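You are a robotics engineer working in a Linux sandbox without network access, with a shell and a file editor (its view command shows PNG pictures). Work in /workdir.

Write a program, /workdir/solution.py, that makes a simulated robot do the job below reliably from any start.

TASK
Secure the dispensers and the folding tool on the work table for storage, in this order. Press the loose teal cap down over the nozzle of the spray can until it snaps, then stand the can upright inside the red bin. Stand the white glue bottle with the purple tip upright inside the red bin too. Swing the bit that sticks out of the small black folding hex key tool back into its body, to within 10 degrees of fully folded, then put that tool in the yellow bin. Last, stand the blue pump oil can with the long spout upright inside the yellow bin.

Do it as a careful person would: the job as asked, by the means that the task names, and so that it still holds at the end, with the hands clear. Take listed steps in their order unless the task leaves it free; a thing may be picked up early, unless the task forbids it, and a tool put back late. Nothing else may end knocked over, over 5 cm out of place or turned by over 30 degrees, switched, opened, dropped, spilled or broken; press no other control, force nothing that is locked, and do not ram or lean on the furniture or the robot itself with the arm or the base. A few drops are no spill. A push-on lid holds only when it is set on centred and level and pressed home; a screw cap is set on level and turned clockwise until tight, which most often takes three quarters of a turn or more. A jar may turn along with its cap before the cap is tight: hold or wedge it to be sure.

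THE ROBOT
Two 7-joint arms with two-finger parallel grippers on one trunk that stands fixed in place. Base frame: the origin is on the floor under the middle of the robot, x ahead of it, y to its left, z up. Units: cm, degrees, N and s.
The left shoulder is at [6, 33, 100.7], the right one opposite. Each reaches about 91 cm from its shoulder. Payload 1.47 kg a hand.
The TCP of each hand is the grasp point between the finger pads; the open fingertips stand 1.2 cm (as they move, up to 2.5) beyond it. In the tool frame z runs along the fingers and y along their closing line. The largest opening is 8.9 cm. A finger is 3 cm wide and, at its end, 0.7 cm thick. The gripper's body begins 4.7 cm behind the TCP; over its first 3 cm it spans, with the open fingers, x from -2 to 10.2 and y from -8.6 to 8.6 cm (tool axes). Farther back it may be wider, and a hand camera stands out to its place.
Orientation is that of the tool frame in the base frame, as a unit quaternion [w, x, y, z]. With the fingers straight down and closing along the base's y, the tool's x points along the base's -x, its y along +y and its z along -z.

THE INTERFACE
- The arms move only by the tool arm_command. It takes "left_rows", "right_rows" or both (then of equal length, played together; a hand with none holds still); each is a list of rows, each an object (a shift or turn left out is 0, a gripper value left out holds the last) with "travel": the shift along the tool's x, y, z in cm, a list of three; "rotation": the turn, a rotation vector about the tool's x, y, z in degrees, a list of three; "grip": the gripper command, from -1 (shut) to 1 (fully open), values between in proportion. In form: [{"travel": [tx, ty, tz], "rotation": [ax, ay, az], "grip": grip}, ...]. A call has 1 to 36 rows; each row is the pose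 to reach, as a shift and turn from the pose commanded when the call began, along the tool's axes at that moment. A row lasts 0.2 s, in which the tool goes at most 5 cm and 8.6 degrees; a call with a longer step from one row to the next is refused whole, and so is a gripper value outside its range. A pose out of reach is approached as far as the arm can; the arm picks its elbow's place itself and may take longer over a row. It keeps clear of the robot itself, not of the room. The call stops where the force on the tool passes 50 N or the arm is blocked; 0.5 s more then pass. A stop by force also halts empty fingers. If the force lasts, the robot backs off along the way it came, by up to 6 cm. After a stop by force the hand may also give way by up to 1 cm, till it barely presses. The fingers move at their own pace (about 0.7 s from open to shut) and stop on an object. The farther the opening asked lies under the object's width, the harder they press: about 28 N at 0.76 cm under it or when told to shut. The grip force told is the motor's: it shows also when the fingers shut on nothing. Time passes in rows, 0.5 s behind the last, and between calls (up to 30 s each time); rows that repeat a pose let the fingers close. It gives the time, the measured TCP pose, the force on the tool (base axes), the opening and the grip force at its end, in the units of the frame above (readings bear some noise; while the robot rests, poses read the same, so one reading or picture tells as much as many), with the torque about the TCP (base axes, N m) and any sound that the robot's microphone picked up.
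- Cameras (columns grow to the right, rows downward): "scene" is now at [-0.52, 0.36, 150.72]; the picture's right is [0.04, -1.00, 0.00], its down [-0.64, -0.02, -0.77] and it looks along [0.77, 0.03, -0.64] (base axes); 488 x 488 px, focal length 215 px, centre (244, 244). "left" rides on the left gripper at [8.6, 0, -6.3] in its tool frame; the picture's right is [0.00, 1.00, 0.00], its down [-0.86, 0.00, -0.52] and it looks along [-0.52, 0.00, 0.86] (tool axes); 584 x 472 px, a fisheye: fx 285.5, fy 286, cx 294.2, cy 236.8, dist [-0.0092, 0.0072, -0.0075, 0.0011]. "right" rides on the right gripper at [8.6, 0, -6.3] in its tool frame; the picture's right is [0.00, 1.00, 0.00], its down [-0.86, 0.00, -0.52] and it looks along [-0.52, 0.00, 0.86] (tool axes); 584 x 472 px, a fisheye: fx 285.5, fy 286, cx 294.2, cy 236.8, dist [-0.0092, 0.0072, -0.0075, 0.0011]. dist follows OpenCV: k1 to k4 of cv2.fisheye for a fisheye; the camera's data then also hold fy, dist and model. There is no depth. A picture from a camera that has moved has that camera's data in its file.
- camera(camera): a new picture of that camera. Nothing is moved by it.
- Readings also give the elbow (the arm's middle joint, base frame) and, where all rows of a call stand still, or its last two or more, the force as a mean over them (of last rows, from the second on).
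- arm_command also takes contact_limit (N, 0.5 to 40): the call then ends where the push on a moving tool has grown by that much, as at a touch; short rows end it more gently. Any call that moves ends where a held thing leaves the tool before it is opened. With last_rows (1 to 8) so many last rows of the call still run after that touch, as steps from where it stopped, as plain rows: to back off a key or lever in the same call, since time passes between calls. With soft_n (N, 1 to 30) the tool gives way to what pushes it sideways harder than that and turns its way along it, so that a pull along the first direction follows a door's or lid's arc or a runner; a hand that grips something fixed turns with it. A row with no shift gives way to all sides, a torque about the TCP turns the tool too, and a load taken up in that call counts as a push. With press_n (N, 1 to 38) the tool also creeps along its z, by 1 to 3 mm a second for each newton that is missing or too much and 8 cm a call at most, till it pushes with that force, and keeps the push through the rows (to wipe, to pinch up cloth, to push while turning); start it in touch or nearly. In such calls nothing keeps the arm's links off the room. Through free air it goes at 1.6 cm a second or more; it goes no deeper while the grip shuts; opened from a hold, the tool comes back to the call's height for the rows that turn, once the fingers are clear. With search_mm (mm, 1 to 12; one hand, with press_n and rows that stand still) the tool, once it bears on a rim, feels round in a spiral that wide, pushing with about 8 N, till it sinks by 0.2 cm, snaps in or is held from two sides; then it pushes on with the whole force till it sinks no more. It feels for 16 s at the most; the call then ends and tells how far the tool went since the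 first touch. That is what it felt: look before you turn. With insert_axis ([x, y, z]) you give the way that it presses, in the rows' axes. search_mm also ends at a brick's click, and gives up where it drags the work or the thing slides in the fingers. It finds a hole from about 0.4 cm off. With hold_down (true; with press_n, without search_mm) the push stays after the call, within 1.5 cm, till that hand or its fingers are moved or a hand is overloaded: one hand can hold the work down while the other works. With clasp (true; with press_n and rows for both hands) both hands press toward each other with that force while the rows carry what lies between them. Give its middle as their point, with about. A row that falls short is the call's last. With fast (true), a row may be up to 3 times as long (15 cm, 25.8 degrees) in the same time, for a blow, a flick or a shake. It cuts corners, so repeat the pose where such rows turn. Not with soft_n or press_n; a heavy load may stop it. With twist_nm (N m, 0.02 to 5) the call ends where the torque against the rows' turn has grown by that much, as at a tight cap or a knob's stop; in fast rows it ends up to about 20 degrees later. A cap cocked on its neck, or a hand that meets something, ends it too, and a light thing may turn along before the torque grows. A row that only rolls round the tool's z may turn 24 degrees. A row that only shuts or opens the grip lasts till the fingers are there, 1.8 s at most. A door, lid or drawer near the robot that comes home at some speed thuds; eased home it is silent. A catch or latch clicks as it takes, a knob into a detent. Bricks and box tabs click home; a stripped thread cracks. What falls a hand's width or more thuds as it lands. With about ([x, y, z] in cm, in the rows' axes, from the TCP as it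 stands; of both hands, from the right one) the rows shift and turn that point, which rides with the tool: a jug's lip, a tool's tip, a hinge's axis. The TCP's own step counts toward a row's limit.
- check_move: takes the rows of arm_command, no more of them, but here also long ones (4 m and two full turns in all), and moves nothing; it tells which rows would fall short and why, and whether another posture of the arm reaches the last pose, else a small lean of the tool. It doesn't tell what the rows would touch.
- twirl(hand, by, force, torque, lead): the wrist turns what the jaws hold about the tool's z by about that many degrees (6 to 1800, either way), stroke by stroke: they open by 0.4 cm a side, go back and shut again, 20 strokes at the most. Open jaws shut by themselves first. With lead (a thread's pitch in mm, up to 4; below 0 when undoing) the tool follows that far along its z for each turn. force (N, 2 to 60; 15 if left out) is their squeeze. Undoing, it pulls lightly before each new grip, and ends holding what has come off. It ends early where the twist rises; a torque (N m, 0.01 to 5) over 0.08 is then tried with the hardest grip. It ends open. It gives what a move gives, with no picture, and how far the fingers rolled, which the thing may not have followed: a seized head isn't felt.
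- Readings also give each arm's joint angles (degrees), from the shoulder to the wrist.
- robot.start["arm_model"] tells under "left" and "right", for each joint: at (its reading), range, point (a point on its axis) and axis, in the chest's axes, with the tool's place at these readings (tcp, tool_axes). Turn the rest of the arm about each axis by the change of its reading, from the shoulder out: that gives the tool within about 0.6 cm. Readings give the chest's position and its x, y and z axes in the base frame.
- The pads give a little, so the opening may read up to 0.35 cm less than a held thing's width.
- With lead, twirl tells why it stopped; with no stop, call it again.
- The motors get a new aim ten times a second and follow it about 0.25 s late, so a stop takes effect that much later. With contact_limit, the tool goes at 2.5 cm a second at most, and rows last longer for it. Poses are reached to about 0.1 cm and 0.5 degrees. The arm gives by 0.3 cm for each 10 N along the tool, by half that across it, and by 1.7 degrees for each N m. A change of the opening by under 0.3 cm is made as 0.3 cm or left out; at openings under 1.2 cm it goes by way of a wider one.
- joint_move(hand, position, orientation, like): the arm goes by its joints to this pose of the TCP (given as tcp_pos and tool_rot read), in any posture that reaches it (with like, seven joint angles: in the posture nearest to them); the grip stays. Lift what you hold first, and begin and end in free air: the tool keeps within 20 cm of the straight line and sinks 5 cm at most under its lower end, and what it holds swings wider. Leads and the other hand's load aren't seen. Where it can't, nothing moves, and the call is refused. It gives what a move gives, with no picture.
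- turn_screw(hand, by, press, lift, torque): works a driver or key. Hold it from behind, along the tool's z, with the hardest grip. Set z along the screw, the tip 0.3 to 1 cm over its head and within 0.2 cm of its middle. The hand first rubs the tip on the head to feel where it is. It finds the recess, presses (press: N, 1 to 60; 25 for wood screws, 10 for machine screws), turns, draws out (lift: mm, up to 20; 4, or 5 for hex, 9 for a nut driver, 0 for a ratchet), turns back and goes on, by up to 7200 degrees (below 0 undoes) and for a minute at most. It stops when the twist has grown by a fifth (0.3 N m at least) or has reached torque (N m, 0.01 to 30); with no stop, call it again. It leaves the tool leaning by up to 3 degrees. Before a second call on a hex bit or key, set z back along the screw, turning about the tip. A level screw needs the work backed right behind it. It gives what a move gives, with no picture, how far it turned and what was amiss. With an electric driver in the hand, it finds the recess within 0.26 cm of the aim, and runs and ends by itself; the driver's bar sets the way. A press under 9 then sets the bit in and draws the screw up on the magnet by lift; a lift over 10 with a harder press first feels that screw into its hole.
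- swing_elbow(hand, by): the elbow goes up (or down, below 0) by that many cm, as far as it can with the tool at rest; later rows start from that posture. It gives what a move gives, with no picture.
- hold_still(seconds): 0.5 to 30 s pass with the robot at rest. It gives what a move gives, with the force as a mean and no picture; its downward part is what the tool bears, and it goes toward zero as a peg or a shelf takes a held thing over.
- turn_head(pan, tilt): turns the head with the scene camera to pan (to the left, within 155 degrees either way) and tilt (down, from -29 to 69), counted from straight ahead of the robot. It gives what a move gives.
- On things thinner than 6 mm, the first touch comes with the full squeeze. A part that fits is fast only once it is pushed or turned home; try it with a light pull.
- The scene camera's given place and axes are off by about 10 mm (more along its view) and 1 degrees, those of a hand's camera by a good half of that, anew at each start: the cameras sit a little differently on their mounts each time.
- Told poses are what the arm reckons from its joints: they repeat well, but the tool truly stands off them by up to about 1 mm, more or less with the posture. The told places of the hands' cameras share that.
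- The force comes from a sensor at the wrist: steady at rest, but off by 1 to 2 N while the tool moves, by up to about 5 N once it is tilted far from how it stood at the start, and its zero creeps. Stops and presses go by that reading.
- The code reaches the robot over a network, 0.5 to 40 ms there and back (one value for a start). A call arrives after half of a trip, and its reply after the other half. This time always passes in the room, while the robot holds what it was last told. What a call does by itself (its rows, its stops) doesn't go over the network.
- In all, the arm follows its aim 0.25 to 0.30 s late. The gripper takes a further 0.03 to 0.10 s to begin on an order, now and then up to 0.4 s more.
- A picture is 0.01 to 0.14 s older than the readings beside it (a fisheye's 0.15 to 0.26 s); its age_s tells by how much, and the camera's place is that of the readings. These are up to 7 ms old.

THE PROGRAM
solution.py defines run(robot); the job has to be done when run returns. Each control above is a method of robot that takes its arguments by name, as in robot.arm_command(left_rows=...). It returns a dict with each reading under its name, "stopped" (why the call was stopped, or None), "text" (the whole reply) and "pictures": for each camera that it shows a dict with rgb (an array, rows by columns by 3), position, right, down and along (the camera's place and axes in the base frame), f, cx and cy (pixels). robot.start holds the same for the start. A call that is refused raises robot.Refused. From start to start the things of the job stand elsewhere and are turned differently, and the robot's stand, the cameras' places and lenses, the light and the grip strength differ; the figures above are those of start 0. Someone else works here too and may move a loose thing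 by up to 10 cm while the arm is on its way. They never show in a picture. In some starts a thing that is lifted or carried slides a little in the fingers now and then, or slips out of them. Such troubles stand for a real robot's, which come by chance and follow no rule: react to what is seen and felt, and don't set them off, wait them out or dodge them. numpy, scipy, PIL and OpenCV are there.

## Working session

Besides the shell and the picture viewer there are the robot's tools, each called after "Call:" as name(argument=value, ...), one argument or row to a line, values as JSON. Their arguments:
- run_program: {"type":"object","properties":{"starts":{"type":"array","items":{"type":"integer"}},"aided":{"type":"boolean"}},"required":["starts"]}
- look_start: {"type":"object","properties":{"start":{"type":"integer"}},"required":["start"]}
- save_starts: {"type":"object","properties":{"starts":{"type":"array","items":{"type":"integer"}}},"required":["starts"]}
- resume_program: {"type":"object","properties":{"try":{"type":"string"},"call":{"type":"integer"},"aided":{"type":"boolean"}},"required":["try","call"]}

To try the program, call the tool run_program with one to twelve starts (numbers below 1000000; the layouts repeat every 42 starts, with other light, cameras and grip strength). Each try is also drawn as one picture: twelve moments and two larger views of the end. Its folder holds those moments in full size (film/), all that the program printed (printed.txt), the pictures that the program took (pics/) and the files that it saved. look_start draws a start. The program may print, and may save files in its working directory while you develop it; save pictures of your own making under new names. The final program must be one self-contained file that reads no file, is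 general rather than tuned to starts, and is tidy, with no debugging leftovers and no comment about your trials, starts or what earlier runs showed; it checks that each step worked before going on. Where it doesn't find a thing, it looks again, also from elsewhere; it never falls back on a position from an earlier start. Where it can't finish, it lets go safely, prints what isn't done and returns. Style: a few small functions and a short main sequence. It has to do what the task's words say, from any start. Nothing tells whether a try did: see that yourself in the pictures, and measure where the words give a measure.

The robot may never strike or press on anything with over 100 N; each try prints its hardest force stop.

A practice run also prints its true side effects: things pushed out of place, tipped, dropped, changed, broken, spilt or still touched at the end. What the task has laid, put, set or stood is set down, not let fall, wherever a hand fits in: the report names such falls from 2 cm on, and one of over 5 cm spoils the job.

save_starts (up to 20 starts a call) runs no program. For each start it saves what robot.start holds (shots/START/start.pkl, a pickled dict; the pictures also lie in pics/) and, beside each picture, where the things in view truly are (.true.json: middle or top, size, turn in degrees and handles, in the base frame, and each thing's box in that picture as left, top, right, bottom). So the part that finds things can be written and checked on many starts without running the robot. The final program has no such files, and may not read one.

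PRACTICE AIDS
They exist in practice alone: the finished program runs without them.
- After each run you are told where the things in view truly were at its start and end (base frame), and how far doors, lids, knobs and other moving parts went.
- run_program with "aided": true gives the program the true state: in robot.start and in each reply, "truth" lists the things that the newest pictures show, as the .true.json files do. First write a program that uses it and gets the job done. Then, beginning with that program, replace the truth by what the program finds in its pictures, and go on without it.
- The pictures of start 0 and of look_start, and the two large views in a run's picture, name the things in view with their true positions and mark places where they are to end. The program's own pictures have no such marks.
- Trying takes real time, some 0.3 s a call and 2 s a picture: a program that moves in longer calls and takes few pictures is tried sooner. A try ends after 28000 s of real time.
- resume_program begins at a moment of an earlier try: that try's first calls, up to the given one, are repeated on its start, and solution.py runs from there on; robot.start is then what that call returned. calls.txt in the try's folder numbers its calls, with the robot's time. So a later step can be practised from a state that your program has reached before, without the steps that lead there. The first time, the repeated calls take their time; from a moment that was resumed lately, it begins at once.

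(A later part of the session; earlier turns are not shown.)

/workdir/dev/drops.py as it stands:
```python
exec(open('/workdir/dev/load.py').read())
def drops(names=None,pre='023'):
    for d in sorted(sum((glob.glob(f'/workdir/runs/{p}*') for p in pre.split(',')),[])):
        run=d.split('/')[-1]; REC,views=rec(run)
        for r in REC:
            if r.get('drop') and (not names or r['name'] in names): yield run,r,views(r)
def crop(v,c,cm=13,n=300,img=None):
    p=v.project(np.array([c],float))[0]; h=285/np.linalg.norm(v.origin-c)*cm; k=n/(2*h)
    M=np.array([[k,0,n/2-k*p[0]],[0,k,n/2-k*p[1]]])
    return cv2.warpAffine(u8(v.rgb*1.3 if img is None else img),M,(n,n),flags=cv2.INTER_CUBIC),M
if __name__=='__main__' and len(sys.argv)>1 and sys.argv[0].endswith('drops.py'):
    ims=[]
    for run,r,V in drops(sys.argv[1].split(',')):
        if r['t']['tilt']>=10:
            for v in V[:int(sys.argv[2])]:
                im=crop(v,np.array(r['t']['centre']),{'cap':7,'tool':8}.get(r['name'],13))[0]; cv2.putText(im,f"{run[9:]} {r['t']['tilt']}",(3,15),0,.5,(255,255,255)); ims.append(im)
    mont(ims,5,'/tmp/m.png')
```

```bash
cd /workdir; cat src/g_bench.py; cat dev/log.py; cat dev/build.sh dev/ed.py
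```

```text
# ---------------------------------------------------------------- the work table

# Poses of the left hand for an overview, from the table's front edge: position, heading and
# tilt. The right hand mirrors them.
OVERVIEW = [((6, 12, 35), -45, 15), ((10, 14, 34), -30, 50), ((14, 28, 34), 45, 10),
            ((8, 44, 35), 35, 42), ((0, 33, 40), 0, 25)]
GRID = np.dstack(np.mgrid[10:110., -90:80.])
SEEN = .55      # the share of its outline that must show for a thing to count as found
SEEN_AGAIN = .35    # and the share that will do where it was expected
FALLEN = 11     # a thing that leans by more does not stand


class Bench:
    """The two hands and what is known of the table before them."""

    def __init__(self, robot):
        self.hands = Hand(robot, 'left'), Hand(robot, 'right')
        self.things, self.upturned = {}, False     # the poses, and whether the tool lies on its back
        self.height = self.area = self.wall = self.free = self.clutter = None

    def other(self, hand):
        return self.hands[hand is self.hands[0]]

    def heard(self, sound):
        return any(sound in hand.heard for hand in self.hands)

    def park(self, hand):
        pose = shift(36, 42 * hand.arm.sign, 112) @ pointing(15 * hand.arm.sign, 5)
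        if apart(hand.pose, pose) > 2:
            hand.swing(pose)

    def views_from(self, hand, poses):
        self.park(self.other(hand))
        views = []
        for pose in poses:
            hand.swing(pose)
            views.append(hand.look())
        return views

    def overview(self, hand):
        front, sign = np.clip(self.area[0], 33, 50), hand.arm.sign
        return self.views_from(hand, [shift(front + x, sign * y, self.height + z) @ pointing(sign * heading, tilt)
                                      for (x, y, z), heading, tilt in OVERVIEW])

    def survey(self):
        """Calibrate the cameras, measure the table and get a first idea of where things are."""
        for hand in self.hands:
            hand.glide(shift(z=max(0, 112 - hand.pose[2, 3])) @ hand.pose)
        first = self.views_from(self.hands[0], [shift(40, y, 112) @ pointing(0, 35) for y in (10, 22, 34)])
        self.measure_top(first, calibrate(first)[1])
        views, points = [], []
        for hand in self.hands:
            own = self.overview(hand)
            hand.mount, seen = calibrate(own)
            views, points = views + own, points + [seen]
        bare = self.measure_top(views, np.vstack(points))
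        for name in ('red bin', 'yellow bin', 'oil can', 'glue', 'cap', 'can', 'tool'):
            self.things[name] = recognise(name, views, self.height, self.area, self.taken(name))[0]
        self.free, self.clutter = self.free_spots(bare), self.measure_clutter(views)

    def measure_top(self, views, points):
        """Find the table's height, its edges and the wall on its right; gives where it is bare."""
        self.height = table_height(points)
        x, y = GRID.transpose(2, 0, 1)
        bare = share(views, 'wood', np.dstack([x, y, 0 * x + self.height])) > .35
        top = cv2.morphologyEx(bare.astype(np.uint8), cv2.MORPH_OPEN, np.ones((7, 7), np.uint8))
        _, labels, sizes, _ = cv2.connectedComponentsWithStats(top)
        top = labels == 1 + np.argmax(sizes[1:, cv2.CC_STAT_AREA])
        front = np.percentile([line[on].min() for line, on in zip(x.T, top.T) if on.any()], 15)
        right = np.percentile([line[on].min() for line, on in zip(y, top) if on.any()], 20)
        self.area, self.wall = (front, front + 55, right, 70), right - 7
        return bare

    def free_spots(self, bare):
        """Places on the table with no clutter near them."""
        for pose in self.taken(None):
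            bare |= np.linalg.norm(GRID - pose[:2, 3], axis=2) < 5
        free = cv2.erode(bare.astype(np.uint8), cv2.getStructuringElement(cv2.MORPH_ELLIPSE, (13, 13)))
        return GRID[::3, ::3][free[::3, ::3] > 0]

    def measure_clutter(self, views):
        """How high other things stand among the job's: as high as no view sees the table through them."""
        x, y = GRID.transpose(2, 0, 1)
        feet, span = np.dstack([x, y, 0 * x + self.height]), [pose[1, 3] for pose in self.things.values()]
        hidden = np.array([share(views, 'wood', feet + [0, 0, z]) < .3 for z in range(1, 30)])
        known = binary_fill_holes(room(feet[:, :, None], self.things, -200) < 3)
        among = (x > self.area[0] + 3) & (y > min(span)) & (y < max(span)) & ~known
        tops = np.maximum(np.cumprod(hidden, 0).sum(0), 1.2 * hidden[:17].sum(0)) * among
        return cv2.dilate(cv2.medianBlur(np.uint8(tops), 3), np.ones((7, 7), np.uint8))

    def skyline(self, name):
        """For each cell of GRID, the height that a thing has to stay over while it is carried."""
        points = np.moveaxis(np.mgrid[10:110., -90:80., 0:22.], 0, -1) + [0, 0, self.height]
        blocked = room(points[..., None, :], self.without(name), -200) < 1.8
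        return self.height + LOW + np.maximum((blocked * np.arange(-1, 21)).max(2), self.clutter)

    def taken(self, name):
        """The poses of the small things other than this one."""
        return [pose for other, pose in self.things.items() if other != name and 'bin' not in other]

    def without(self, *names):
        return {name: pose for name, pose in self.things.items() if name not in names}

    def spot(self, name, views, radius, least=SEEN):
        """A thing's pose if the views show it on the table within a radius of where it was, else None."""
        was, limits = upright(name, self.things[name]), np.reshape(self.area, (2, 2)) + [-3, 3]
        was[2, 3] = self.floor(name)
        area = np.ravel([np.clip(np.clip(at, *ends) + [-radius, radius], *ends) for at, ends in zip(was[:2, 3], limits)])
        pose, quality = recognise(name, views, was[2, 3], area, [] if 'bin' in name else self.taken(name), was)
        if name in NECKS and len(views) > 1 and quality < .8:
            fallen, better = recognise_fallen(name, views, self.height, area)
            if better > max(quality + .04, least - .1) and lean_of(fallen) > FALLEN:
                return fallen
        stayed = apart(pose, self.things[name]) < 1.8 and 'bin' not in name
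        return pose if quality > (SEEN_AGAIN if stayed else least) else None

    def note(self, name, pose):
        """Take down a thing's new pose; what is in a bin goes along with it."""
        motion = pose @ np.linalg.inv(self.things[name])
        if 'bin' in name and angle(pose, self.things[name]) < 90:
            for other in [other for other in self.things if self.inside(other, name)]:
                self.things[other] = upright(other, motion @ self.things[other])
        self.things[name] = pose

    def inside(self, name, container):
        x, y, _ = (np.linalg.inv(self.things[container]) @ self.things[name])[:3, 3]
        return name != container and abs(x) < 10 and abs(y) < 6

    def stowed(self, name):
        return self.inside(name, 'red bin') or self.inside(name, 'yellow bin')

    def floor(self, name):
        return self.height + BIN_FLOOR * self.stowed(name)

    def views_over(self, name, aside):
        """Two views down on a thing, taken so far to either side of it."""
        middle = place(self.things[name], [(0, 0, 8 * (name in NECKS))])[0]
        hand, chosen = self.hands[int(middle[1] < -2)], []
        over = shift(*middle[:2], self.height + CLEAR) @ turn(z=hand.arm.azimuth(shift(*middle)))
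        for side in (aside, -aside):
            poses = np.array([over @ shift(-aside - back, side) @ pointing(0, tilt)
                              for back in (-3, 3, 9, -10, 16) for tilt in (28, 15, 42, 0)])
            poses[:, 1, 3] = np.maximum(poses[:, 1, 3], self.wall + 11)
            chosen.append(poses[np.argmax(np.minimum(hand.arm.solve(poses)[1], 8))])
        return self.views_from(hand, chosen)

    def look_at(self, name):
        """Find a thing near where it was, from more sides unless it plainly stands; gives the views."""
        views = []
        for aside in 6.5, 11:
            views += self.views_over(name, aside)
            if (pose := self.spot(name, views, 2.3 * aside)) is not None:
                self.note(name, pose)
                if lean_of(pose) < FALLEN or len(views) > 2:
                    return views

    def locate(self, name):
        """Find a thing anew, if need be anywhere on the table; gives the views of it."""
        if views := self.look_at(name):
            return views
        pose = self.spot(name, sum(map(self.overview, self.hands), []), 70, SEEN - .15)
        if pose is not None:
            self.note(name, pose)
            if views := self.look_at(name):
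                return views
        raise Trouble(f'the {name} cannot be found')


def upright(name, pose):
    return shift(*pose[:3, 3]) @ turn(z=0 if name in ROUND else yaw_of(pose))
# development logging, wrapped round the program's functions
import pickle,time,traceback
np.set_printoptions(precision=2,suppress=True,linewidth=150)
LOG=open('log.txt','w'); TRUTH={}; KEYS={}; REC=[]; NOW=[0]; CALLS=[0]
def lg(*a):
    print(f'[{CALLS[0]} {NOW[0]:.0f}s]',*a,file=LOG,flush=True)
def tname(t):
    n=t['name']
    if n=='parts bin': return 'yellow bin' if t['centre'][1]>20 else 'red bin'
    return {'lid':'cap','contact cleaner can':'can','glue bottle':'glue','oil can':'oil can','folding hex key tool':'tool'}.get(n)
def tpose(n):
    t=TRUTH.get('can' if n=='capped can' else n)
    if not t: return None
    P=shift(*t['centre'][:2],t['foot_top_z'][0])@turn(z=t['yaw'])
    return P@{'oil can':shift(2.9),'tool':turn(z=90),'red bin':turn(z=-90),'yellow bin':turn(z=-90)}.get(n,np.eye(4))
class Spy:
    def __init__(s,r): s.r=r; s.start=r.start; s.Refused=r.Refused; s.note(r.start,'start')
    def note(s,o,k):
        NOW[0]=o.get('time_s',NOW[0])
        for t in o.get('truth') or []:
            if t['name'].startswith('fold-out'): TRUTH['bit']=t
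            if 'now' in t and 'key' in t['name']: KEYS[t['name']]=t['now']
            if 'centre' in t and 'size' in t and tname(t): TRUTH[tname(t)]=t
        st=o.get('stopped'); hd=o['text'].partition('heard:')[2].strip()
        if st and 'changed by as much' not in st or hd: lg('  !!',k,st and st[:60],hd.split('\n')[0])
        for w in ('short','out of reach'):
            if w in o['text']: lg('  !! text',[l for l in o['text'].split('\n') if w in l][0][:200]); break
    def __getattr__(s,k):
        def f(**kw):
            try: o=getattr(s.r,k)(**kw)
            except s.r.Refused as e: CALLS[0]+=1; lg('  !! refused',k,str(e)[:300]); raise
            CALLS[0]+=1; s.note(o,k); return o
        return f
_View=View.__init__
def _vi(s,picture,mount,opening,load=None):
    _View(s,picture,mount,opening,load); s.args=(picture,np.array(mount),opening,load); s.call=CALLS[0]
View.__init__=_vi
_rem=View.remount
def _rm(s,m): _rem(s,m); s.mount=np.array(m)
View.remount=_rm
_rec=recognise
def recognise(name,views,height,area,taken,expected=None):
    p,q=_rec(name,views,height,area,taken,expected); T=tpose(name); e=''
    if T is not None: e=f"err {(p-T)[:2,3]}"+('' if name in ROUND else f" {(yaw_of(p)-yaw_of(T)+180)%360-180:.1f}")+f" ttilt {TRUTH['can' if name=='capped can' else name]['tilt']}"
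    f='' if name in ROUND else f"face {facing(name,p,views):.2f}/{facing(name,p@turn(z=180),views):.2f} yaw {yaw_of(p):.0f} tilt {np.degrees(np.arccos(min(1,p[2,2]))):.0f}"
    lg(f'  see {name} n{len(views)} q {q:.2f} {p[:3,3]}',f,'' if expected is None else f'moved {apart(p,expected):.1f}',e)
    REC.append(dict(name=name,calls=[v.call for v in views],height=height,area=area,taken=taken,expected=expected,true=T,truth=dict(TRUTH),pose=p,q=q))
    for v in views: VIEWS[v.call]=(v.args[0],v.mount,*v.args[2:])
    return p,q
VIEWS={}
def wrap(name,fmt=None):
    f=globals()[name]
    def g(*a,**k):
        t=time.process_time()
        try: r=f(*a,**k)
        except Exception as e:
            lg(name,'raised',repr(e)); raise
        lg(name,fmt(r,*a) if fmt else '',f'({time.process_time()-t:.0f}s)'); return r
    globals()[name]=g
def hs(h): return f"{h.side[0]} {h.pose[:3,3]} w {h.opening} F {h.force} q {np.round(h.reply[h.side+'_joint angles']).astype(int)}"
def gi(n,g): return [k for k,x in enumerate(GRASPS[n]) if x.pose is g.pose]
wrap('plan',lambda r,b,n,home:f"{n} home={home} "+(f"{r[0].side} grasp {gi(n,r[1])} gap {room(place(r[2],hand_points(r[1].width+2))[None],b.without(n),b.wall)[0]:.1f}" if r else 'NONE'))
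wrap('pick',lambda r,b,n,h,*a:hs(h)); wrap('carry',lambda r,b,h,*a:hs(h)); wrap('set_down',lambda r,b,h,*a:f'{r} {hs(h)}')
wrap('press_cap',lambda r,b:str(b.heard('snap'))); wrap('fold',lambda r,b,*a:f"{r} bit {TRUTH.get('bit',{}).get('now')} keys {list(KEYS.values())} depth {np.array(sum((getattr(h,'depths',[]) for h in b.hands),[]))}"); wrap('make_room'); wrap('put_home',lambda r,*a:str(r)); wrap('put_aside')
_ch=check_hold
def check_hold(b,h,*k):
    n,g=h.load; T=tpose(n)
    lg('  hold',n,h.side[0],'w',h.opening,'F',h.force,'z',round(h.pose[2,3]-g.pose[2,3]-b.height,2))
    return _ch(b,h,*k)
_wt=way_to
def way_to(b,h,goal):
    rows=_wt(b,h,goal); f=(rows@np.linalg.inv(h.load[1].pose))[:,:3,3]-[b.area[0],0,b.height]
    lg(f"  way {h.load[0]} rows {len(rows)} high {(f[:,2]>6).sum()} top {f[:,2].max():.0f} x {f[0,0]:.0f}/{f[:,0].max():.0f}/{f[-1,0]:.0f} m {h.arm.solve(rows)[1].min():.0f}"); return rows
_lg=let_go
def let_go(b,h,*a,**k):
    lg('  let_go',h.load[0],'w',h.opening,'z',round(height_of(b,h),2),'at',h.pose[:2,3]); return _lg(b,h,*a,**k)
_sv=Bench.survey
def _s(b):
    _sv(b); lg('height',round(b.height,2),'area',np.array(b.area),'free',len(b.free),[h.mount for h in b.hands])
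Bench.survey=_s
_run=run
def run(robot):
    t=time.time()
    try: _run(Spy(robot))
    except Exception: traceback.print_exc(file=LOG); LOG.flush(); raise
    finally:
        lg('real',round(time.time()-t)); pickle.dump((REC,VIEWS),open('rec.pkl','wb'))
_rf=recognise_fallen
MID={'glue':(0,0,8.75),'oil can':(-2.9,0,9.3),'capped can':(0,0,8.1),'cap':(0,0,2.3),'tool':(0,0,1.1)}
def recognise_fallen(name,views,*a):
    p,q=_rf(name,views,*a); t=TRUTH.get('can' if name=='capped can' else name)
    lg(f'  see fallen {name} n{len(views)} q {q:.2f} lean {lean_of(p):.0f}',t and f"ttilt {t['tilt']} err {place(p,[MID[name]])[0]-t['centre']}"); return p,q
wrap('plan_righting',lambda r,b,n:r and f"{n} {r[0].side} w {r[1].width} tilts {(180-lean_of(r[2][[0,3,-1]])).round()} slope {np.degrees(np.arcsin(r[2][0,2,1])):.0f} m {r[0].arm.solve(r[2])[1].min():.0f}")
wrap('grab',lambda r,b,n,h,*a:hs(h)); wrap('stand_up')
_rf2=recognise_fallen
def recognise_fallen(name,views,height,area):
    REC.append(dict(name=name,fallen=True,calls=[v.call for v in views],height=height,area=area,truth=dict(TRUTH),t=TRUTH.get('can' if name=='capped can' else name),true=None))
    for v in views: VIEWS[v.call]=(v.args[0],v.mount,*v.args[2:])
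    return _rf2(name,views,height,area)
#!/bin/bash
# build.sh dev|final
cd /workdir; cat src/*.py > solution.py
[ "$1" = dev ] && { echo; echo; cat dev/log.py; } >> solution.py
python -m pyflakes solution.py 2>/dev/null; python -m py_compile solution.py && wc -l solution.py
import sys
def sub(f,a,b):
    f='/workdir/src/'+f.removesuffix('.py')+'.py'; s=open(f).read(); assert s.count(a)==1,(f,s.count(a),a); open(f,'w').write(s.replace(a,b))
def between(f,a,z,b):
    f='/workdir/src/'+f.removesuffix('.py')+'.py'; s=open(f).read(); i=s.index(a); j=s.index(z,i+1) if z else len(s); open(f,'w').write(s[:i]+b+s[j:])
```

```bash
cd /workdir; cat src/h_job.py
```

```text
# ---------------------------------------------------------------- picking and placing

class Lost(Trouble):
    """A thing is not where it should be, on the table or in the fingers."""


def spare_spots(bench, name):
    """Poses on the free table, away from its edge and where either hand can take a thing over."""
    costs = np.hypot(*(bench.free - [bench.area[0] + 16, 10]).T / [[8], [15]])
    feet = np.array([[[x, y, bench.height + 1]] for x, y in bench.free])
    best = np.argsort(costs + 9 * (room(feet, bench.without(name), bench.wall) < 3))[:40]
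    return options((shift(*bench.free[k], bench.height) @ turn(z=yaw), costs[k])
                   for k in best for yaw in range(0, 360, 30))


def hover_of(name):
    return HOVER if name == 'cap' else OVER_BIN


def goals(bench, name, hand, grasp, home):
    """Rated poses of a hand that puts a thing at its home or on a spare spot."""
    choices = slots(name, bench.things[TARGETS[name]]) if home else spare_spots(bench, name)
    around = bench.without(name, 'can') if home and name == 'cap' else bench.without(name)
    return rate(hand.arm, choices, grasp, skin_of(name, grasp, grasp.width + 1), around, bench.wall,
                hover_of(name))


def best_goal(bench, hand, home):
    """The pose in which a hand had best put its load down, or None."""
    move = best_move(options([(hand.pose, 0)]), goals(bench, hand.load[0], hand, hand.load[1], home))
    return move and move[2]


def plan(bench, name, home):
    """The hand, the grasp and the hand's pose with which a thing can be taken to a goal, or None."""
    plans = []
    for hand, grasp in itertools.product(bench.hands, TAIL_GRASPS if name == 'tool' and bench.upturned else GRASPS[name]):
        starts = rate(hand.arm, stances(name, bench.things[name]), grasp, hand_points(grasp.width + 2),
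                      bench.without(name), bench.wall)
        if len(starts[0]) and (move := best_move(starts, goals(bench, name, hand, grasp, home))):
            plans.append((move[0], hand, grasp, move[1]))
    return max(plans, key=lambda found: found[0])[1:] if plans else None


def withdraw(bench, hand, pose, rise=HOVER):
    """Take a hand straight up from a pose and on to where it is over everything."""
    hover = shift(z=rise) @ pose
    hand.glide(hover, *column(hand.arm, hover, max(bench.height + CLEAR, hover[2, 3])), step=3)


def come_over(bench, hand, name, pose, opening):
    """Bring an empty hand from above to hover over a pose, and see that the thing is still there."""
    def stays(now):
        return now is not None and apart(was, now) < 1.8 and angle(was, now) < 12

    was, hover = bench.things[name], shift(z=HOVER) @ pose
    way = column(hand.arm, hover, bench.height + CLEAR)[::-1]
    for sure in lean_of(was) > FALLEN, True:
        bench.park(bench.other(hand))
        hand.swing(way[0])
        hand.grip(opening)
        stopped = hand.glide(*way, hover, step=2.5)
        if not stopped and (sure or stays(bench.spot(name, [hand.look()], 12))):
            return
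        withdraw(bench, hand, pose)
        bench.locate(name)
        if stopped or not stays(bench.things[name]):
            raise Lost(f'the {name} is not where it was seen')


def height_of(bench, hand):
    """How high over the table a hand holds its load."""
    return place(hand.pose @ np.linalg.inv(hand.load[1].pose), BULK[hand.load[0]])[:, 2].min() - bench.height


def let_go(bench, hand, rise=HOVER, backward=False):
    """Open the fingers, draw them back along themselves if asked to, and go up."""
    name, grasp = hand.load
    bench.things[name] = upright(name, hand.pose @ np.linalg.inv(grasp.pose))
    bench.things[name][2, 3] = bench.floor(name)
    hand.grip(max(hand.opening, grasp.width) + 1)
    hand.load = None
    if backward:
        hand.glide(hand.pose @ BACK, step=1.5)
    withdraw(bench, hand, hand.pose, rise)


def check_hold(bench, hand, stopped=None):
    """Make sure that the load is in the fingers; where it has slid, put it down if the table is near."""
    name, grasp = hand.load
    if stopped or abs(hand.opening - grasp.width) > .6:
        hand.rest()
        hand.sag = 3
        if hand.opening < .5 or height_of(bench, hand) < 5:
            if hand.opening >= .5:
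                hand.glide(shift(z=-height_of(bench, hand)) @ hand.pose, step=.3, contact_limit=3)
            let_go(bench, hand)
            raise Lost(f'the {name} is not in the fingers')


def grab(bench, name, hand, grasp, *way):
    """Come down round a thing along a way and shut the fingers."""
    come_over(bench, hand, name, way[0], grasp.width + 2)
    if hand.glide(*way, step=1, contact_limit=5):
        withdraw(bench, hand, way[0])
        raise Lost(f'something is in the way to the {name}')
    hand.grip(0)
    hand.load, hand.sag = (name, grasp), 0


def pick(bench, name, hand, grasp, pose):
    """Grip a thing and see that it comes along."""
    grab(bench, name, hand, grasp, pose)
    check_hold(bench, hand)
    check_hold(bench, hand, hand.glide(shift(z=LOW) @ pose, step=1))


def plan_righting(bench, name):
    """The hand, the grasp and the hand's way with which a fallen thing is best stood up, or None."""
    def worst(hand, poses, width):
        """For each row of poses, the merit of its worst."""
        flat, skin = poses.reshape(-1, 4, 4), hand_points(width + 1.2)
        merits = merits_of(hand.arm, flat, skin, around, bench.wall, (0,)) - flat[:, 2, 2]
        merits[place(flat, skin[::3])[..., 2].min(1) < bench.height + .2] = -np.inf
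        return merits.reshape(poses.shape[:2]).min(1)

    pose, around, starts, plans = bench.things[name], bench.without(name), [], []
    ways, costs = options(rightings(name, pose, bench.floor(name)))
    gaps, inset = room(place(ways[:, 2:], BULK[name]), around, bench.wall), ways[:, -1, 0, 3] - bench.area[0]
    costs += 2 * np.maximum(1.5 - gaps, 0).mean(1) + np.maximum(9 - inset, 0) / 3 + 9 * (inset < 4)
    ways, costs = (x[np.argsort(costs + 9 * (gaps[:, -1] < .3))[:50]] for x in (ways, costs))
    for hand, (rank, (neck, width)) in itertools.product(bench.hands, enumerate(NECKS[name])):
        grasps, extra = neck_grasps(name, pose, neck, width)
        first = pose @ grasps[:, 0]
        merits = worst(hand, np.stack([first, first @ BACK, shift(z=HOVER) @ first @ BACK], 1), width)
        starts += [(merit, hand, grasp, width) for merit, grasp in zip(merits - extra - rank / 2, grasps)]
    for merit, hand, grasp, width in sorted(starts, key=lambda found: -found[0])[:50]:
        poses = ways @ spread(grasp, 4)[[0, 1, 2, 3, 3, 3, 3]]
        merits = merit + worst(hand, np.concatenate([poses, poses[:, -1:] @ BACK], 1), width) - costs
        plans.append((merits.max(), hand, Grasp(grasp[1], width, 0), poses[np.argmax(merits)]))
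    merit, *best = max(plans, key=lambda found: found[0])
    return best if merit > -np.inf else None


def stand_up(bench, name, hand, grasp, way):
    """Raise a fallen thing by its neck, lightly held at first, and let go once it rests upright."""
    grab(bench, name, hand, grasp, way[0] @ BACK, way[0])
    for opening, part in (hand.opening - .2, way[1:4]), (0, way[4:]):
        hand.grip(opening)
        if hand.opening < .5 or hand.glide(*part, step=2, contact_limit=20):
            break
    else:
        hand.rest()
        hand.glide(shift(z=-5) @ hand.pose, step=.3, contact_limit=3)
    let_go(bench, hand, backward=True)


def way_to(bench, hand, goal):
    """The rows to a goal that keep the load lowest and farthest from the table's edge."""
    def risk(rows):
        feet = (rows @ np.linalg.inv(grasp.pose))[:, :3, 3] - [bench.area[0], 0, bench.height]
        fall = np.clip((feet[:, 2] - 3) / 8, .15, 1) * np.clip(3 - feet[:, 0] / 7, 1, 3) + 3 * (feet[:, 0] < 3)
        return fall.sum() + 10 * np.clip(1 - hand.arm.solve(rows)[1] / 4, 0, 3).sum()

    name, grasp = hand.load
    skin, skyline = skin_of(name, grasp, grasp.width), bench.skyline(name) + hand.sag
    direct, swell = arc(hand.arm, hand.pose, goal), np.minimum(3 - abs(np.linspace(-3, 3, 50)), 1)
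    return min((low_way(np.array([shift(bulge * part) for part in swell]) @ direct, skin, skyline)
                for bulge in range(-8, 25, 4)), key=risk)


def carry(bench, hand, goal):
    for _ in range(3):
        target = shift(z=hand.sag) @ goal
        stopped = apart(hand.pose, target) > .5 and hand.follow(way_to(bench, hand, target))
        check_hold(bench, hand, stopped)
        if not stopped:
            return
    raise Trouble(f'the arm is stopped while it carries the {hand.load[0]}')


def set_down(bench, hand, pose, rise, slack):
    """Bring the load to a pose and let go once it rests; gives False if it does not, or too high."""
    carry(bench, hand, shift(z=LOW) @ pose)
    touched = hand.glide(shift(z=-1.5) @ pose, step=.3, contact_limit=3)
    check_hold(bench, hand)
    if touched and hand.pose[2, 3] - pose[2, 3] < slack + hand.sag:
        let_go(bench, hand, rise)
        return True
    hand.glide(shift(z=rise) @ pose, step=2)
    return False


def put_aside(bench, hand):
    """Put the load on a spare spot."""
    for _ in range(4):
        goal = best_goal(bench, hand, False)
        if goal is None:
            break
        if set_down(bench, hand, goal, HOVER, slack=3):
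            return
        bench.free = bench.free[np.linalg.norm(bench.free - goal[:2, 3], axis=1) > 8]
    raise Trouble(f'there is no place to put the {hand.load[0]} down')


def target_stays(bench, hand, hover):
    """Look past the load at its target, if need be also from over it, and take down its place."""
    name, grasp = hand.load
    target, views = TARGETS[name], []
    back = shift(*-10 * np.cross(hover[:3, 1], [0, 0, -1]) + [0, 0, 5]) @ hover
    for pose in hand.pose, hover, back:
        carry(bench, hand, pose)
        views.append(hand.look(place(np.linalg.inv(grasp.pose), BULK[name])))
        now = bench.spot(target, views, 13)
        if now is not None and apart(bench.things[target], now) < .9:
            return True
    if now is not None:
        bench.note(target, now)
    return False


def put_home(bench, hand):
    """Take the load to its target, following that if it has been moved; gives whether it worked."""
    name = hand.load[0]
    rise = hover_of(name)
    for _ in range(3):
        goal = best_goal(bench, hand, True)
        if goal is not None and target_stays(bench, hand, shift(z=rise) @ goal):
            return set_down(bench, hand, goal, rise, slack=1.2 if name == 'cap' else 3)
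    return False


def make_room(bench, name):
    """Move a small thing that stands near this one, and is not stowed yet, out of the way."""
    bench.free = bench.free[np.linalg.norm(bench.free - bench.things[name][:2, 3], axis=1) > NEAR]
    for other in sorted(bench.without(name), key=lambda other: apart(bench.things[other], bench.things[name])):
        if other in GRASPS and not bench.stowed(other) and apart(bench.things[other], bench.things[name]) < NEAR:
            bench.locate(other)
            if found := plan(bench, other, False):
                pick(bench, other, *found)
                return put_aside(bench, found[0])
    raise Trouble(f'no hand can get at the {name}')


def move(bench, name, on_the_way=None):
    """Take a thing to its home, or do what has to come before that; gives whether it is home."""
    with contextlib.suppress(Lost):
        lean = lean_of(bench.things[name])
        direct = lean < 25 and plan(bench, name, True)
        if found := direct or lean < 25 and plan(bench, name, False):
            hand = found[0]
            pick(bench, name, *found)
            if direct and (on_the_way is None or on_the_way(bench, hand)) and put_home(bench, hand):
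                return True
            put_aside(bench, hand)
        elif found := lean > FALLEN and plan_righting(bench, name):
            stand_up(bench, name, *found)
        else:
            make_room(bench, name)
    return False


# ---------------------------------------------------------------- the steps of the job

def come_to_cap(bench, grasps, yaws, opening):
    """Hover over the cap on the can; gives the hand and the pose to go down to."""
    choices = options((bench.things['capped can'] @ turn(z=yaw), 0) for yaw in yaws)
    plans = [(merit, pose, hand) for hand, grasp in itertools.product(bench.hands, grasps)
             for pose, merit in zip(*rate(hand.arm, choices, grasp, hand_points(opening),
                                          bench.without('capped can'), bench.wall))]
    if not plans:
        raise Trouble('no hand can get at the cap')
    _, pose, hand = max(plans, key=lambda found: found[0])
    come_over(bench, hand, 'capped can', pose, opening)
    return hand, pose


def press_cap(bench):
    """Press on the cap with shut fingers, and harder if no snap has been heard."""
    hand, pose = come_to_cap(bench, PRESSES, range(0, 360, 15), 0)
    hand.glide(shift(z=2) @ pose)
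    hand.glide(shift(z=-3) @ pose, step=.15, contact_limit=18)
    if not bench.heard('snap'):
        hand.glide(shift(z=-3) @ pose, step=.15, contact_limit=20)
    withdraw(bench, hand, pose)


def centre_cap(bench, heading):
    """Line the cap up with the can by closing the fingers lightly on both."""
    yaws = [heading + side + yaw for side in (0, 180) for yaw in range(-30, 31, 15)]
    hand, pose = come_to_cap(bench, GRASPS['capped can'], yaws, 8.8)
    if not hand.glide(pose, step=1, contact_limit=5):
        hand.grip(6)
        hand.grip(8.8)
    withdraw(bench, hand, pose)


def set_cap_on(bench):
    """Bring the cap to the can until it is seen on it."""
    for _ in range(8):
        views = bench.locate('can')
        if share(views, 'teal', place(bench.things['can'], [lathe((2, 15), (2, 17))])).mean() > .6:
            del bench.things['cap']
            bench.things['capped can'] = bench.things.pop('can')
            return
        bench.locate('cap')
        move(bench, 'cap')
    raise Trouble('the cap could not be set on the can')


def cap_can(bench):
    set_cap_on(bench)
    for attempt in range(5):
        with contextlib.suppress(Lost):
            if attempt:
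                bench.locate('capped can')
                centre_cap(bench, 90 * attempt + 45)
            press_cap(bench)
            if bench.heard('snap'):
                return
    raise Trouble('the cap does not snap')


# The shut fingertips of the pushing hand, in the tool's frame: they come over the bit, push it
# down and round the hinge, and end under the body.
SWEEP = np.array([shift(*HINGE) @ shift(ahead, 0, up) @ turn(y=-55) @ shift(z=-finger_reach(0)) for ahead, up in (
    (13, 1), (7, 4.2), (3.2, 4.2), (3.2, 0), (2.9, -1.3), (2.3, -2.3), (1.2, -3), (-1, -3.2), (-3.2, -3))])
RETURN = np.array([shift(x, 0, -4) @ SWEEP[-1] for x in (2, 14)])
FOLDED = 1.75   # how far the fingertips rise from there to a bit that is all the way in
BIT_SEEN = .17


def plan_folding(bench, holder):
    """The lowest and nearest place to fold the tool: the holder's poses, level and tilted, and the tool's."""
    grasp, pusher = holder.load[1].pose, bench.other(holder)
    side = shift(z=HINGE[2]) @ turn(x=180 * bench.upturned) @ shift(z=-HINGE[2])
    spots = np.array([shift(bench.area[0] + x, y, bench.height + LOW) @ turn(z=yaw)
                      for x in (9, 16, 23) for y in range(0, 33, 8) for yaw in range(0, 360, 15)])
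    spots = spots[holder.arm.solve(spots @ grasp)[1] > 5]
    tilts = np.array([turn(y=-pitch) @ turn(x=roll) for pitch in range(0, 91, 15) for roll in (-30, 0, 30)])
    level, frames = spots.repeat(len(tilts), 0), (spots[:, None] @ tilts).reshape(-1, 4, 4)
    pushes, skyline = side @ np.concatenate([SWEEP[[0, 2, -1]], RETURN]), bench.skyline('tool')
    skin = np.vstack([BULK['tool'], place(grasp, hand_points(4.1)[::4])])
    level[:, 2, 3] += shortfall(level, skin, skyline)
    frames[:, 2, 3] += shortfall(frames, np.vstack([skin, *place(pushes, hand_points(0)[::4])]), skyline)
    joints, margins = holder.arm.solve(frames @ grasp)
    for pose in shift(z=ABOVE) @ frames @ pushes[0], *(frames @ push for push in pushes):
        margins[margins > 0] = np.minimum(margins[margins > 0], pusher.arm.solve(pose[margins > 0])[1])
        if not (margins > 0).any():
            raise Trouble('the hands cannot meet to fold the tool')
    costs = (frames + level / 2)[:, 2, 3] + np.maximum(bench.area[0] + 16 - level[:, 0, 3], 0) / 2
    costs += apart(level @ grasp, holder.pose) / 6 + angle(level @ grasp, holder.pose) / 40
    costs += abs(joints - holder.arm.solve(level @ grasp)[0]).max(1) / 12 + 3 * np.maximum(10 - margins, 0)
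    best = np.argmin(costs)
    return level[best] @ grasp, frames[best] @ grasp, frames[best] @ side


def sweep(pusher, frame):
    """Swing the bit round and press it in; gives whether it went in all the way."""
    way = frame @ SWEEP
    if pusher.glide(*way[1:], step=.7, contact_limit=8):
        pusher.glide(*way[max(np.argmin(apart(way, pusher.pose)) - 1, 0)::-1], step=1)
        return False
    pusher.glide(frame @ shift(z=3) @ SWEEP[-1], step=.2, contact_limit=4)
    depth = apart(way[-1], pusher.pose)
    pusher.depths = [depth]
    pusher.glide(way[-1], *frame @ RETURN, way[0], step=2)
    return abs(depth - FOLDED) < .45


def fold(bench, holder):
    """Fold the bit in with the other hand's shut fingertips; gives whether it is felt to be in."""
    pusher, (level, tilted, frame) = bench.other(holder), plan_folding(bench, holder)
    ready = frame @ SWEEP[0]
    carry(bench, holder, level)
    carry(bench, holder, tilted)
    pusher.grip(0)
    pusher.swing(shift(z=ABOVE) @ ready)
    pusher.glide(ready, step=2)
    folded = sweep(pusher, frame)
    pusher.glide(shift(z=ABOVE) @ ready)
    bench.park(pusher)
    check_hold(bench, holder)
    return folded


def stow(bench, name, on_the_way=None):
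    """Set a thing down in its bin, and again until it is seen there as it should be."""
    for _ in range(10):
        bench.locate(TARGETS[name])
        bench.locate(name)
        if move(bench, name, on_the_way):
            views = bench.locate(name)
            bit_out = name == 'tool' and bit_sign(views, bench.things[name]) > BIT_SEEN
            if bench.inside(name, TARGETS[name]) and lean_of(bench.things[name]) < FALLEN and not bit_out:
                return
    raise Trouble(f'the {name} could not be put in the {TARGETS[name]}')


def clear_hands(bench):
    """Set down whatever is still held, and take the hands away."""
    for hand in bench.hands:
        with contextlib.suppress(Trouble, hand.robot.Refused):
            if hand.load:
                put_aside(bench, hand)
            bench.park(hand)


def run(robot):
    bench = Bench(robot)
    steps = [('finding the things', Bench.survey),
             ('capping the spray can', cap_can),
             ('standing the can in the red bin', lambda bench: stow(bench, 'capped can')),
             ('standing the glue in the red bin', lambda bench: stow(bench, 'glue')),
             ('folding the tool and putting it in the yellow bin', lambda bench: stow(bench, 'tool', fold)),
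             ('standing the oil can in the yellow bin', lambda bench: stow(bench, 'oil can'))]
    for done, (_, step) in enumerate(steps):
        try:
            step(bench)
        except (Trouble, robot.Refused) as trouble:
            print(f'Stopped: {trouble}. Not done:', '; '.join(what for what, _ in steps[done:]))
            break
    clear_hands(bench)
```

```bash
cd /workdir; cat dev/t_fold.py dev/load.py dev/tooldata.py dev/drop2.py; ls runs | tail -30
```

```text
exec(open('/workdir/dev/load.py').read())
class R: start=pickle.load(open('/workdir/shots/1/start.pkl','rb'))
import os
up=int(sys.argv[1])
for run in sys.argv[2:]:
    REC,views=rec(run); r=REC[0]; b=Bench(R); b.height=H=r['height']; b.area=r['area']; b.wall=b.area[2]-7; b.things={r['name']:r['pose'] for r in REC[:7]}
    f=f'/tmp/clut_{run}.pkl'
    if not os.path.exists(f):
        V=views(r); x,y=GRID.transpose(2,0,1); pickle.dump((b.measure_clutter(V),b.free_spots(share(V,'wood',np.dstack([x,y,0*x+H]))>.35)),open(f,'wb'))
    b.clutter,b.free=pickle.load(open(f,'rb'))
    T=b.things; del T['cap'],T['can']; T['capped can']=T['red bin']@shift(6.5); T['glue']=T['red bin']@shift(-2); b.upturned=bool(up)
    p=plan(b,'tool',True)
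    if not p: print(run,'no plan'); continue
    h,g,pose=p; h.load='tool',g; h.pose=shift(z=LOW)@pose; t=time.time()
    level,hold,frame=plan_folding(b,h); t=time.time()-t; o=b.other(h)
    r0=way_to(b,h,level); z0=max(height_of(b,type('H',(),dict(pose=p,load=h.load))) for p in r0); m0=h.arm.solve(r0)[1].min(); h.pose=level
    rows=way_to(b,h,hold); z=[height_of(b,type('H',(),dict(pose=p,load=h.load))) for p in rows]; m1=h.arm.solve(rows)[1].min()
    h.pose=hold; end=best_goal(b,h,True); rows2=way_to(b,h,shift(z=LOW)@end)
    print(run[4:],h.side[0],f"g x{g.pose[0,3]:.1f} phi {np.degrees(np.arcsin(-g.pose[0,2])):.0f} | rows {len(r0)} z {z0:.0f} m {m0:.0f} | at {frame[0,3]-b.area[0]:.0f},{frame[1,3]:.0f} low {z[-1]:.0f} max {max(z):.0f} pitch {np.degrees(np.arcsin(frame[2,0])):.0f} yaw {np.degrees(np.arctan2(-frame[0,1],frame[1,1])):.0f} tilts {180-lean_of(hold):.0f} {180-lean_of(frame@SWEEP[0]):.0f} m {h.arm.solve(hold[None])[1][0]:.0f} {o.arm.solve(frame@SWEEP)[1].min():.0f} rows {len(rows)} m {m1:.0f} | rows {len(rows2)} m {h.arm.solve(rows2)[1].min():.0f} {t:.0f}s",flush=True)
exec(open('/workdir/dev/x.py').read())
from mont import mont
def survey(s):
    S,AT=pickle.load(open(f'/workdir/runs/009_start{s}/S.pkl','rb')); T=truthpose(AT)
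    V=[]
    for h in ('left','right'):
        vs=[View(x,np.zeros(6),8.9) for x in S if x['hand']==h]
        calibrate(vs); V+=vs
    return V,T
def rectify(v,P,xr,zr,res=.05):
    x,z=np.meshgrid(np.arange(*xr,res),np.arange(*zr,res)[::-1])
    pts=place(P,np.dstack([x,0*x,z]))
    im=(sample(v.rgb,v.project(pts))[...,::-1]*255).astype(np.uint8).copy()
    for k in range(int(xr[0]),int(xr[1])+1):
        if k%2==0: cv2.line(im,(int((k-xr[0])/res),0),(int((k-xr[0])/res),6 if k else 20),(255,255,255))
    for k in range(int(zr[0]),int(zr[1])+1):
        if k%2==0: cv2.line(im,(0,int((zr[1]-k)/res)),(6 if k else 20,int((zr[1]-k)/res)),(255,255,255))
    return im
def rec(run):
    REC,VIEWS=pickle.load(open(f'/workdir/runs/{run}/rec.pkl','rb')); cache={}
    def views(r): 
        for c in r['calls']:
            if c not in cache: cache[c]=View(*VIEWS[c])
        return [cache[c] for c in r['calls']]
    return REC,views
def u8(x):
    x=np.clip(x,0,1)*255
    return (x[...,::-1] if x.ndim==3 else np.dstack([x]*3)).astype(np.uint8).copy()
exec(open('/workdir/dev/drops.py').read().split("if __name__")[0])
def tooldata(pres='026,027,022'):
    """(label, true resting pose, views, record)"""
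    for d in sorted(sum((glob.glob(f'/workdir/runs/{p}*') for p in pres.split(',')),[])):
        run=d.split('/')[-1]; REC,views=rec(run)
        for r in REC:
            if r['name']!='tool' or len(r['calls']) not in (2,4) or 'tool' not in r['truth']: continue
            t=r['truth']['tool']; bit=r['truth'].get('bit')
            if run[:3]=='027' and not r.get('drop'): continue
            if t['centre'][2]-r['height']>3: continue
            P=shift(*t['centre'][:2],t['foot_top_z'][0])@turn(z=t['yaw']+90)
            if t['tilt']>10:
                if (np.array(bit['centre'])-t['centre'])@P[:3,0]<0: P=P@turn(z=180)
            V=views(r)
            for k in range(0,len(V),2): yield f"{run[1:3]}_{run[9:]} t{t['tilt']} b{bit['now'] if bit else 178:.0f}",P,V[k:k+2],r

# experiment: drop the cap and the tool, and look at them
def _drop(b,name,rng):
    T=TRUTH[name]; b.things[name]=shift(*T['centre'][:2],b.height)@turn(z=T['yaw']+90)
    if T['tilt']>10 or True:
        p=b.spot(name,b.views_over(name,6.5),8,.3)
        if p is not None and lean_of(p)<5: b.things[name]=p
    found=plan(b,name,False)
    if not found: print(name,'no plan'); return False
    h,g=found[:2]; pick(b,name,*found); goal=best_goal(b,h,False); carry(b,h,shift(z=LOW)@goal)
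    for _ in range(200):
        P=shift(z=rng.uniform(5,14))@goal@turn(*rng.normal(0,[25,60,20])*[1,1,1])
        lean=lean_of(P@np.linalg.inv(g.pose))
        if 50<lean<110 and h.arm.solve(spread(np.array([h.pose,P]),6))[1].min()>5 and shortfall(P[None],skin_of(name,g,g.width+2),b.skyline(name))[0]<0: break
    else: P=shift(z=18)@goal
    h.glide(shift(z=P[2,3]-h.pose[2,3])@h.pose,P); z=height_of(b,h)
    h.grip(8.8); h.robot.hold_still(seconds=3); h.load=None; withdraw(b,h,h.pose)
    b.things[name]=shift(*h.pose[:2,3],b.height); b.views_over(name,6.5)
    T=TRUTH[name]; b.things[name]=shift(*T['centre'][:2],b.height)
    V=b.views_over(name,6.5)+b.views_over(name,11); T=TRUTH[name]
    for v in V: VIEWS[v.call]=(v.args[0],v.mount,*v.args[2:])
    REC.append(dict(name=name,drop=True,calls=[v.call for v in V],height=b.height,front=b.area[0],truth=dict(TRUTH),t=T,true=None,things=dict(b.things)))
    print(name,f'from {z:.0f} lean {lean:.0f} ->',T['tilt'],T['centre'],'moved',np.round(np.array(T['centre'][:2])-P[:2,3]),TRUTH.get('bit',{}).get('now') if name=='tool' else '')
    return T['tilt']<15 or T['tilt']>165
def _run(robot):
    b=Bench(robot); b.survey(); rng=np.random.default_rng(int(abs(b.things['glue'][1,3])*1000))
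    for name in ('tool','cap'):
        for k in range(3):
            try:
                if not _drop(b,name,rng): break
            except Trouble as e:
                print(name,'trouble',e); clear_hands(b); break
023_start8
023_start9
024_start10
024_start3
024_start4
024_start5
024_start8
024_start9
025_start10
025_start3
025_start4
025_start5
025_start8
025_start9
026_start0
026_start14
026_start17
026_start18
026_start19
026_start20
026_start21
026_start22
026_start23
026_start24
027_start10
027_start18
027_start19
027_start3
027_start4
027_start9
```

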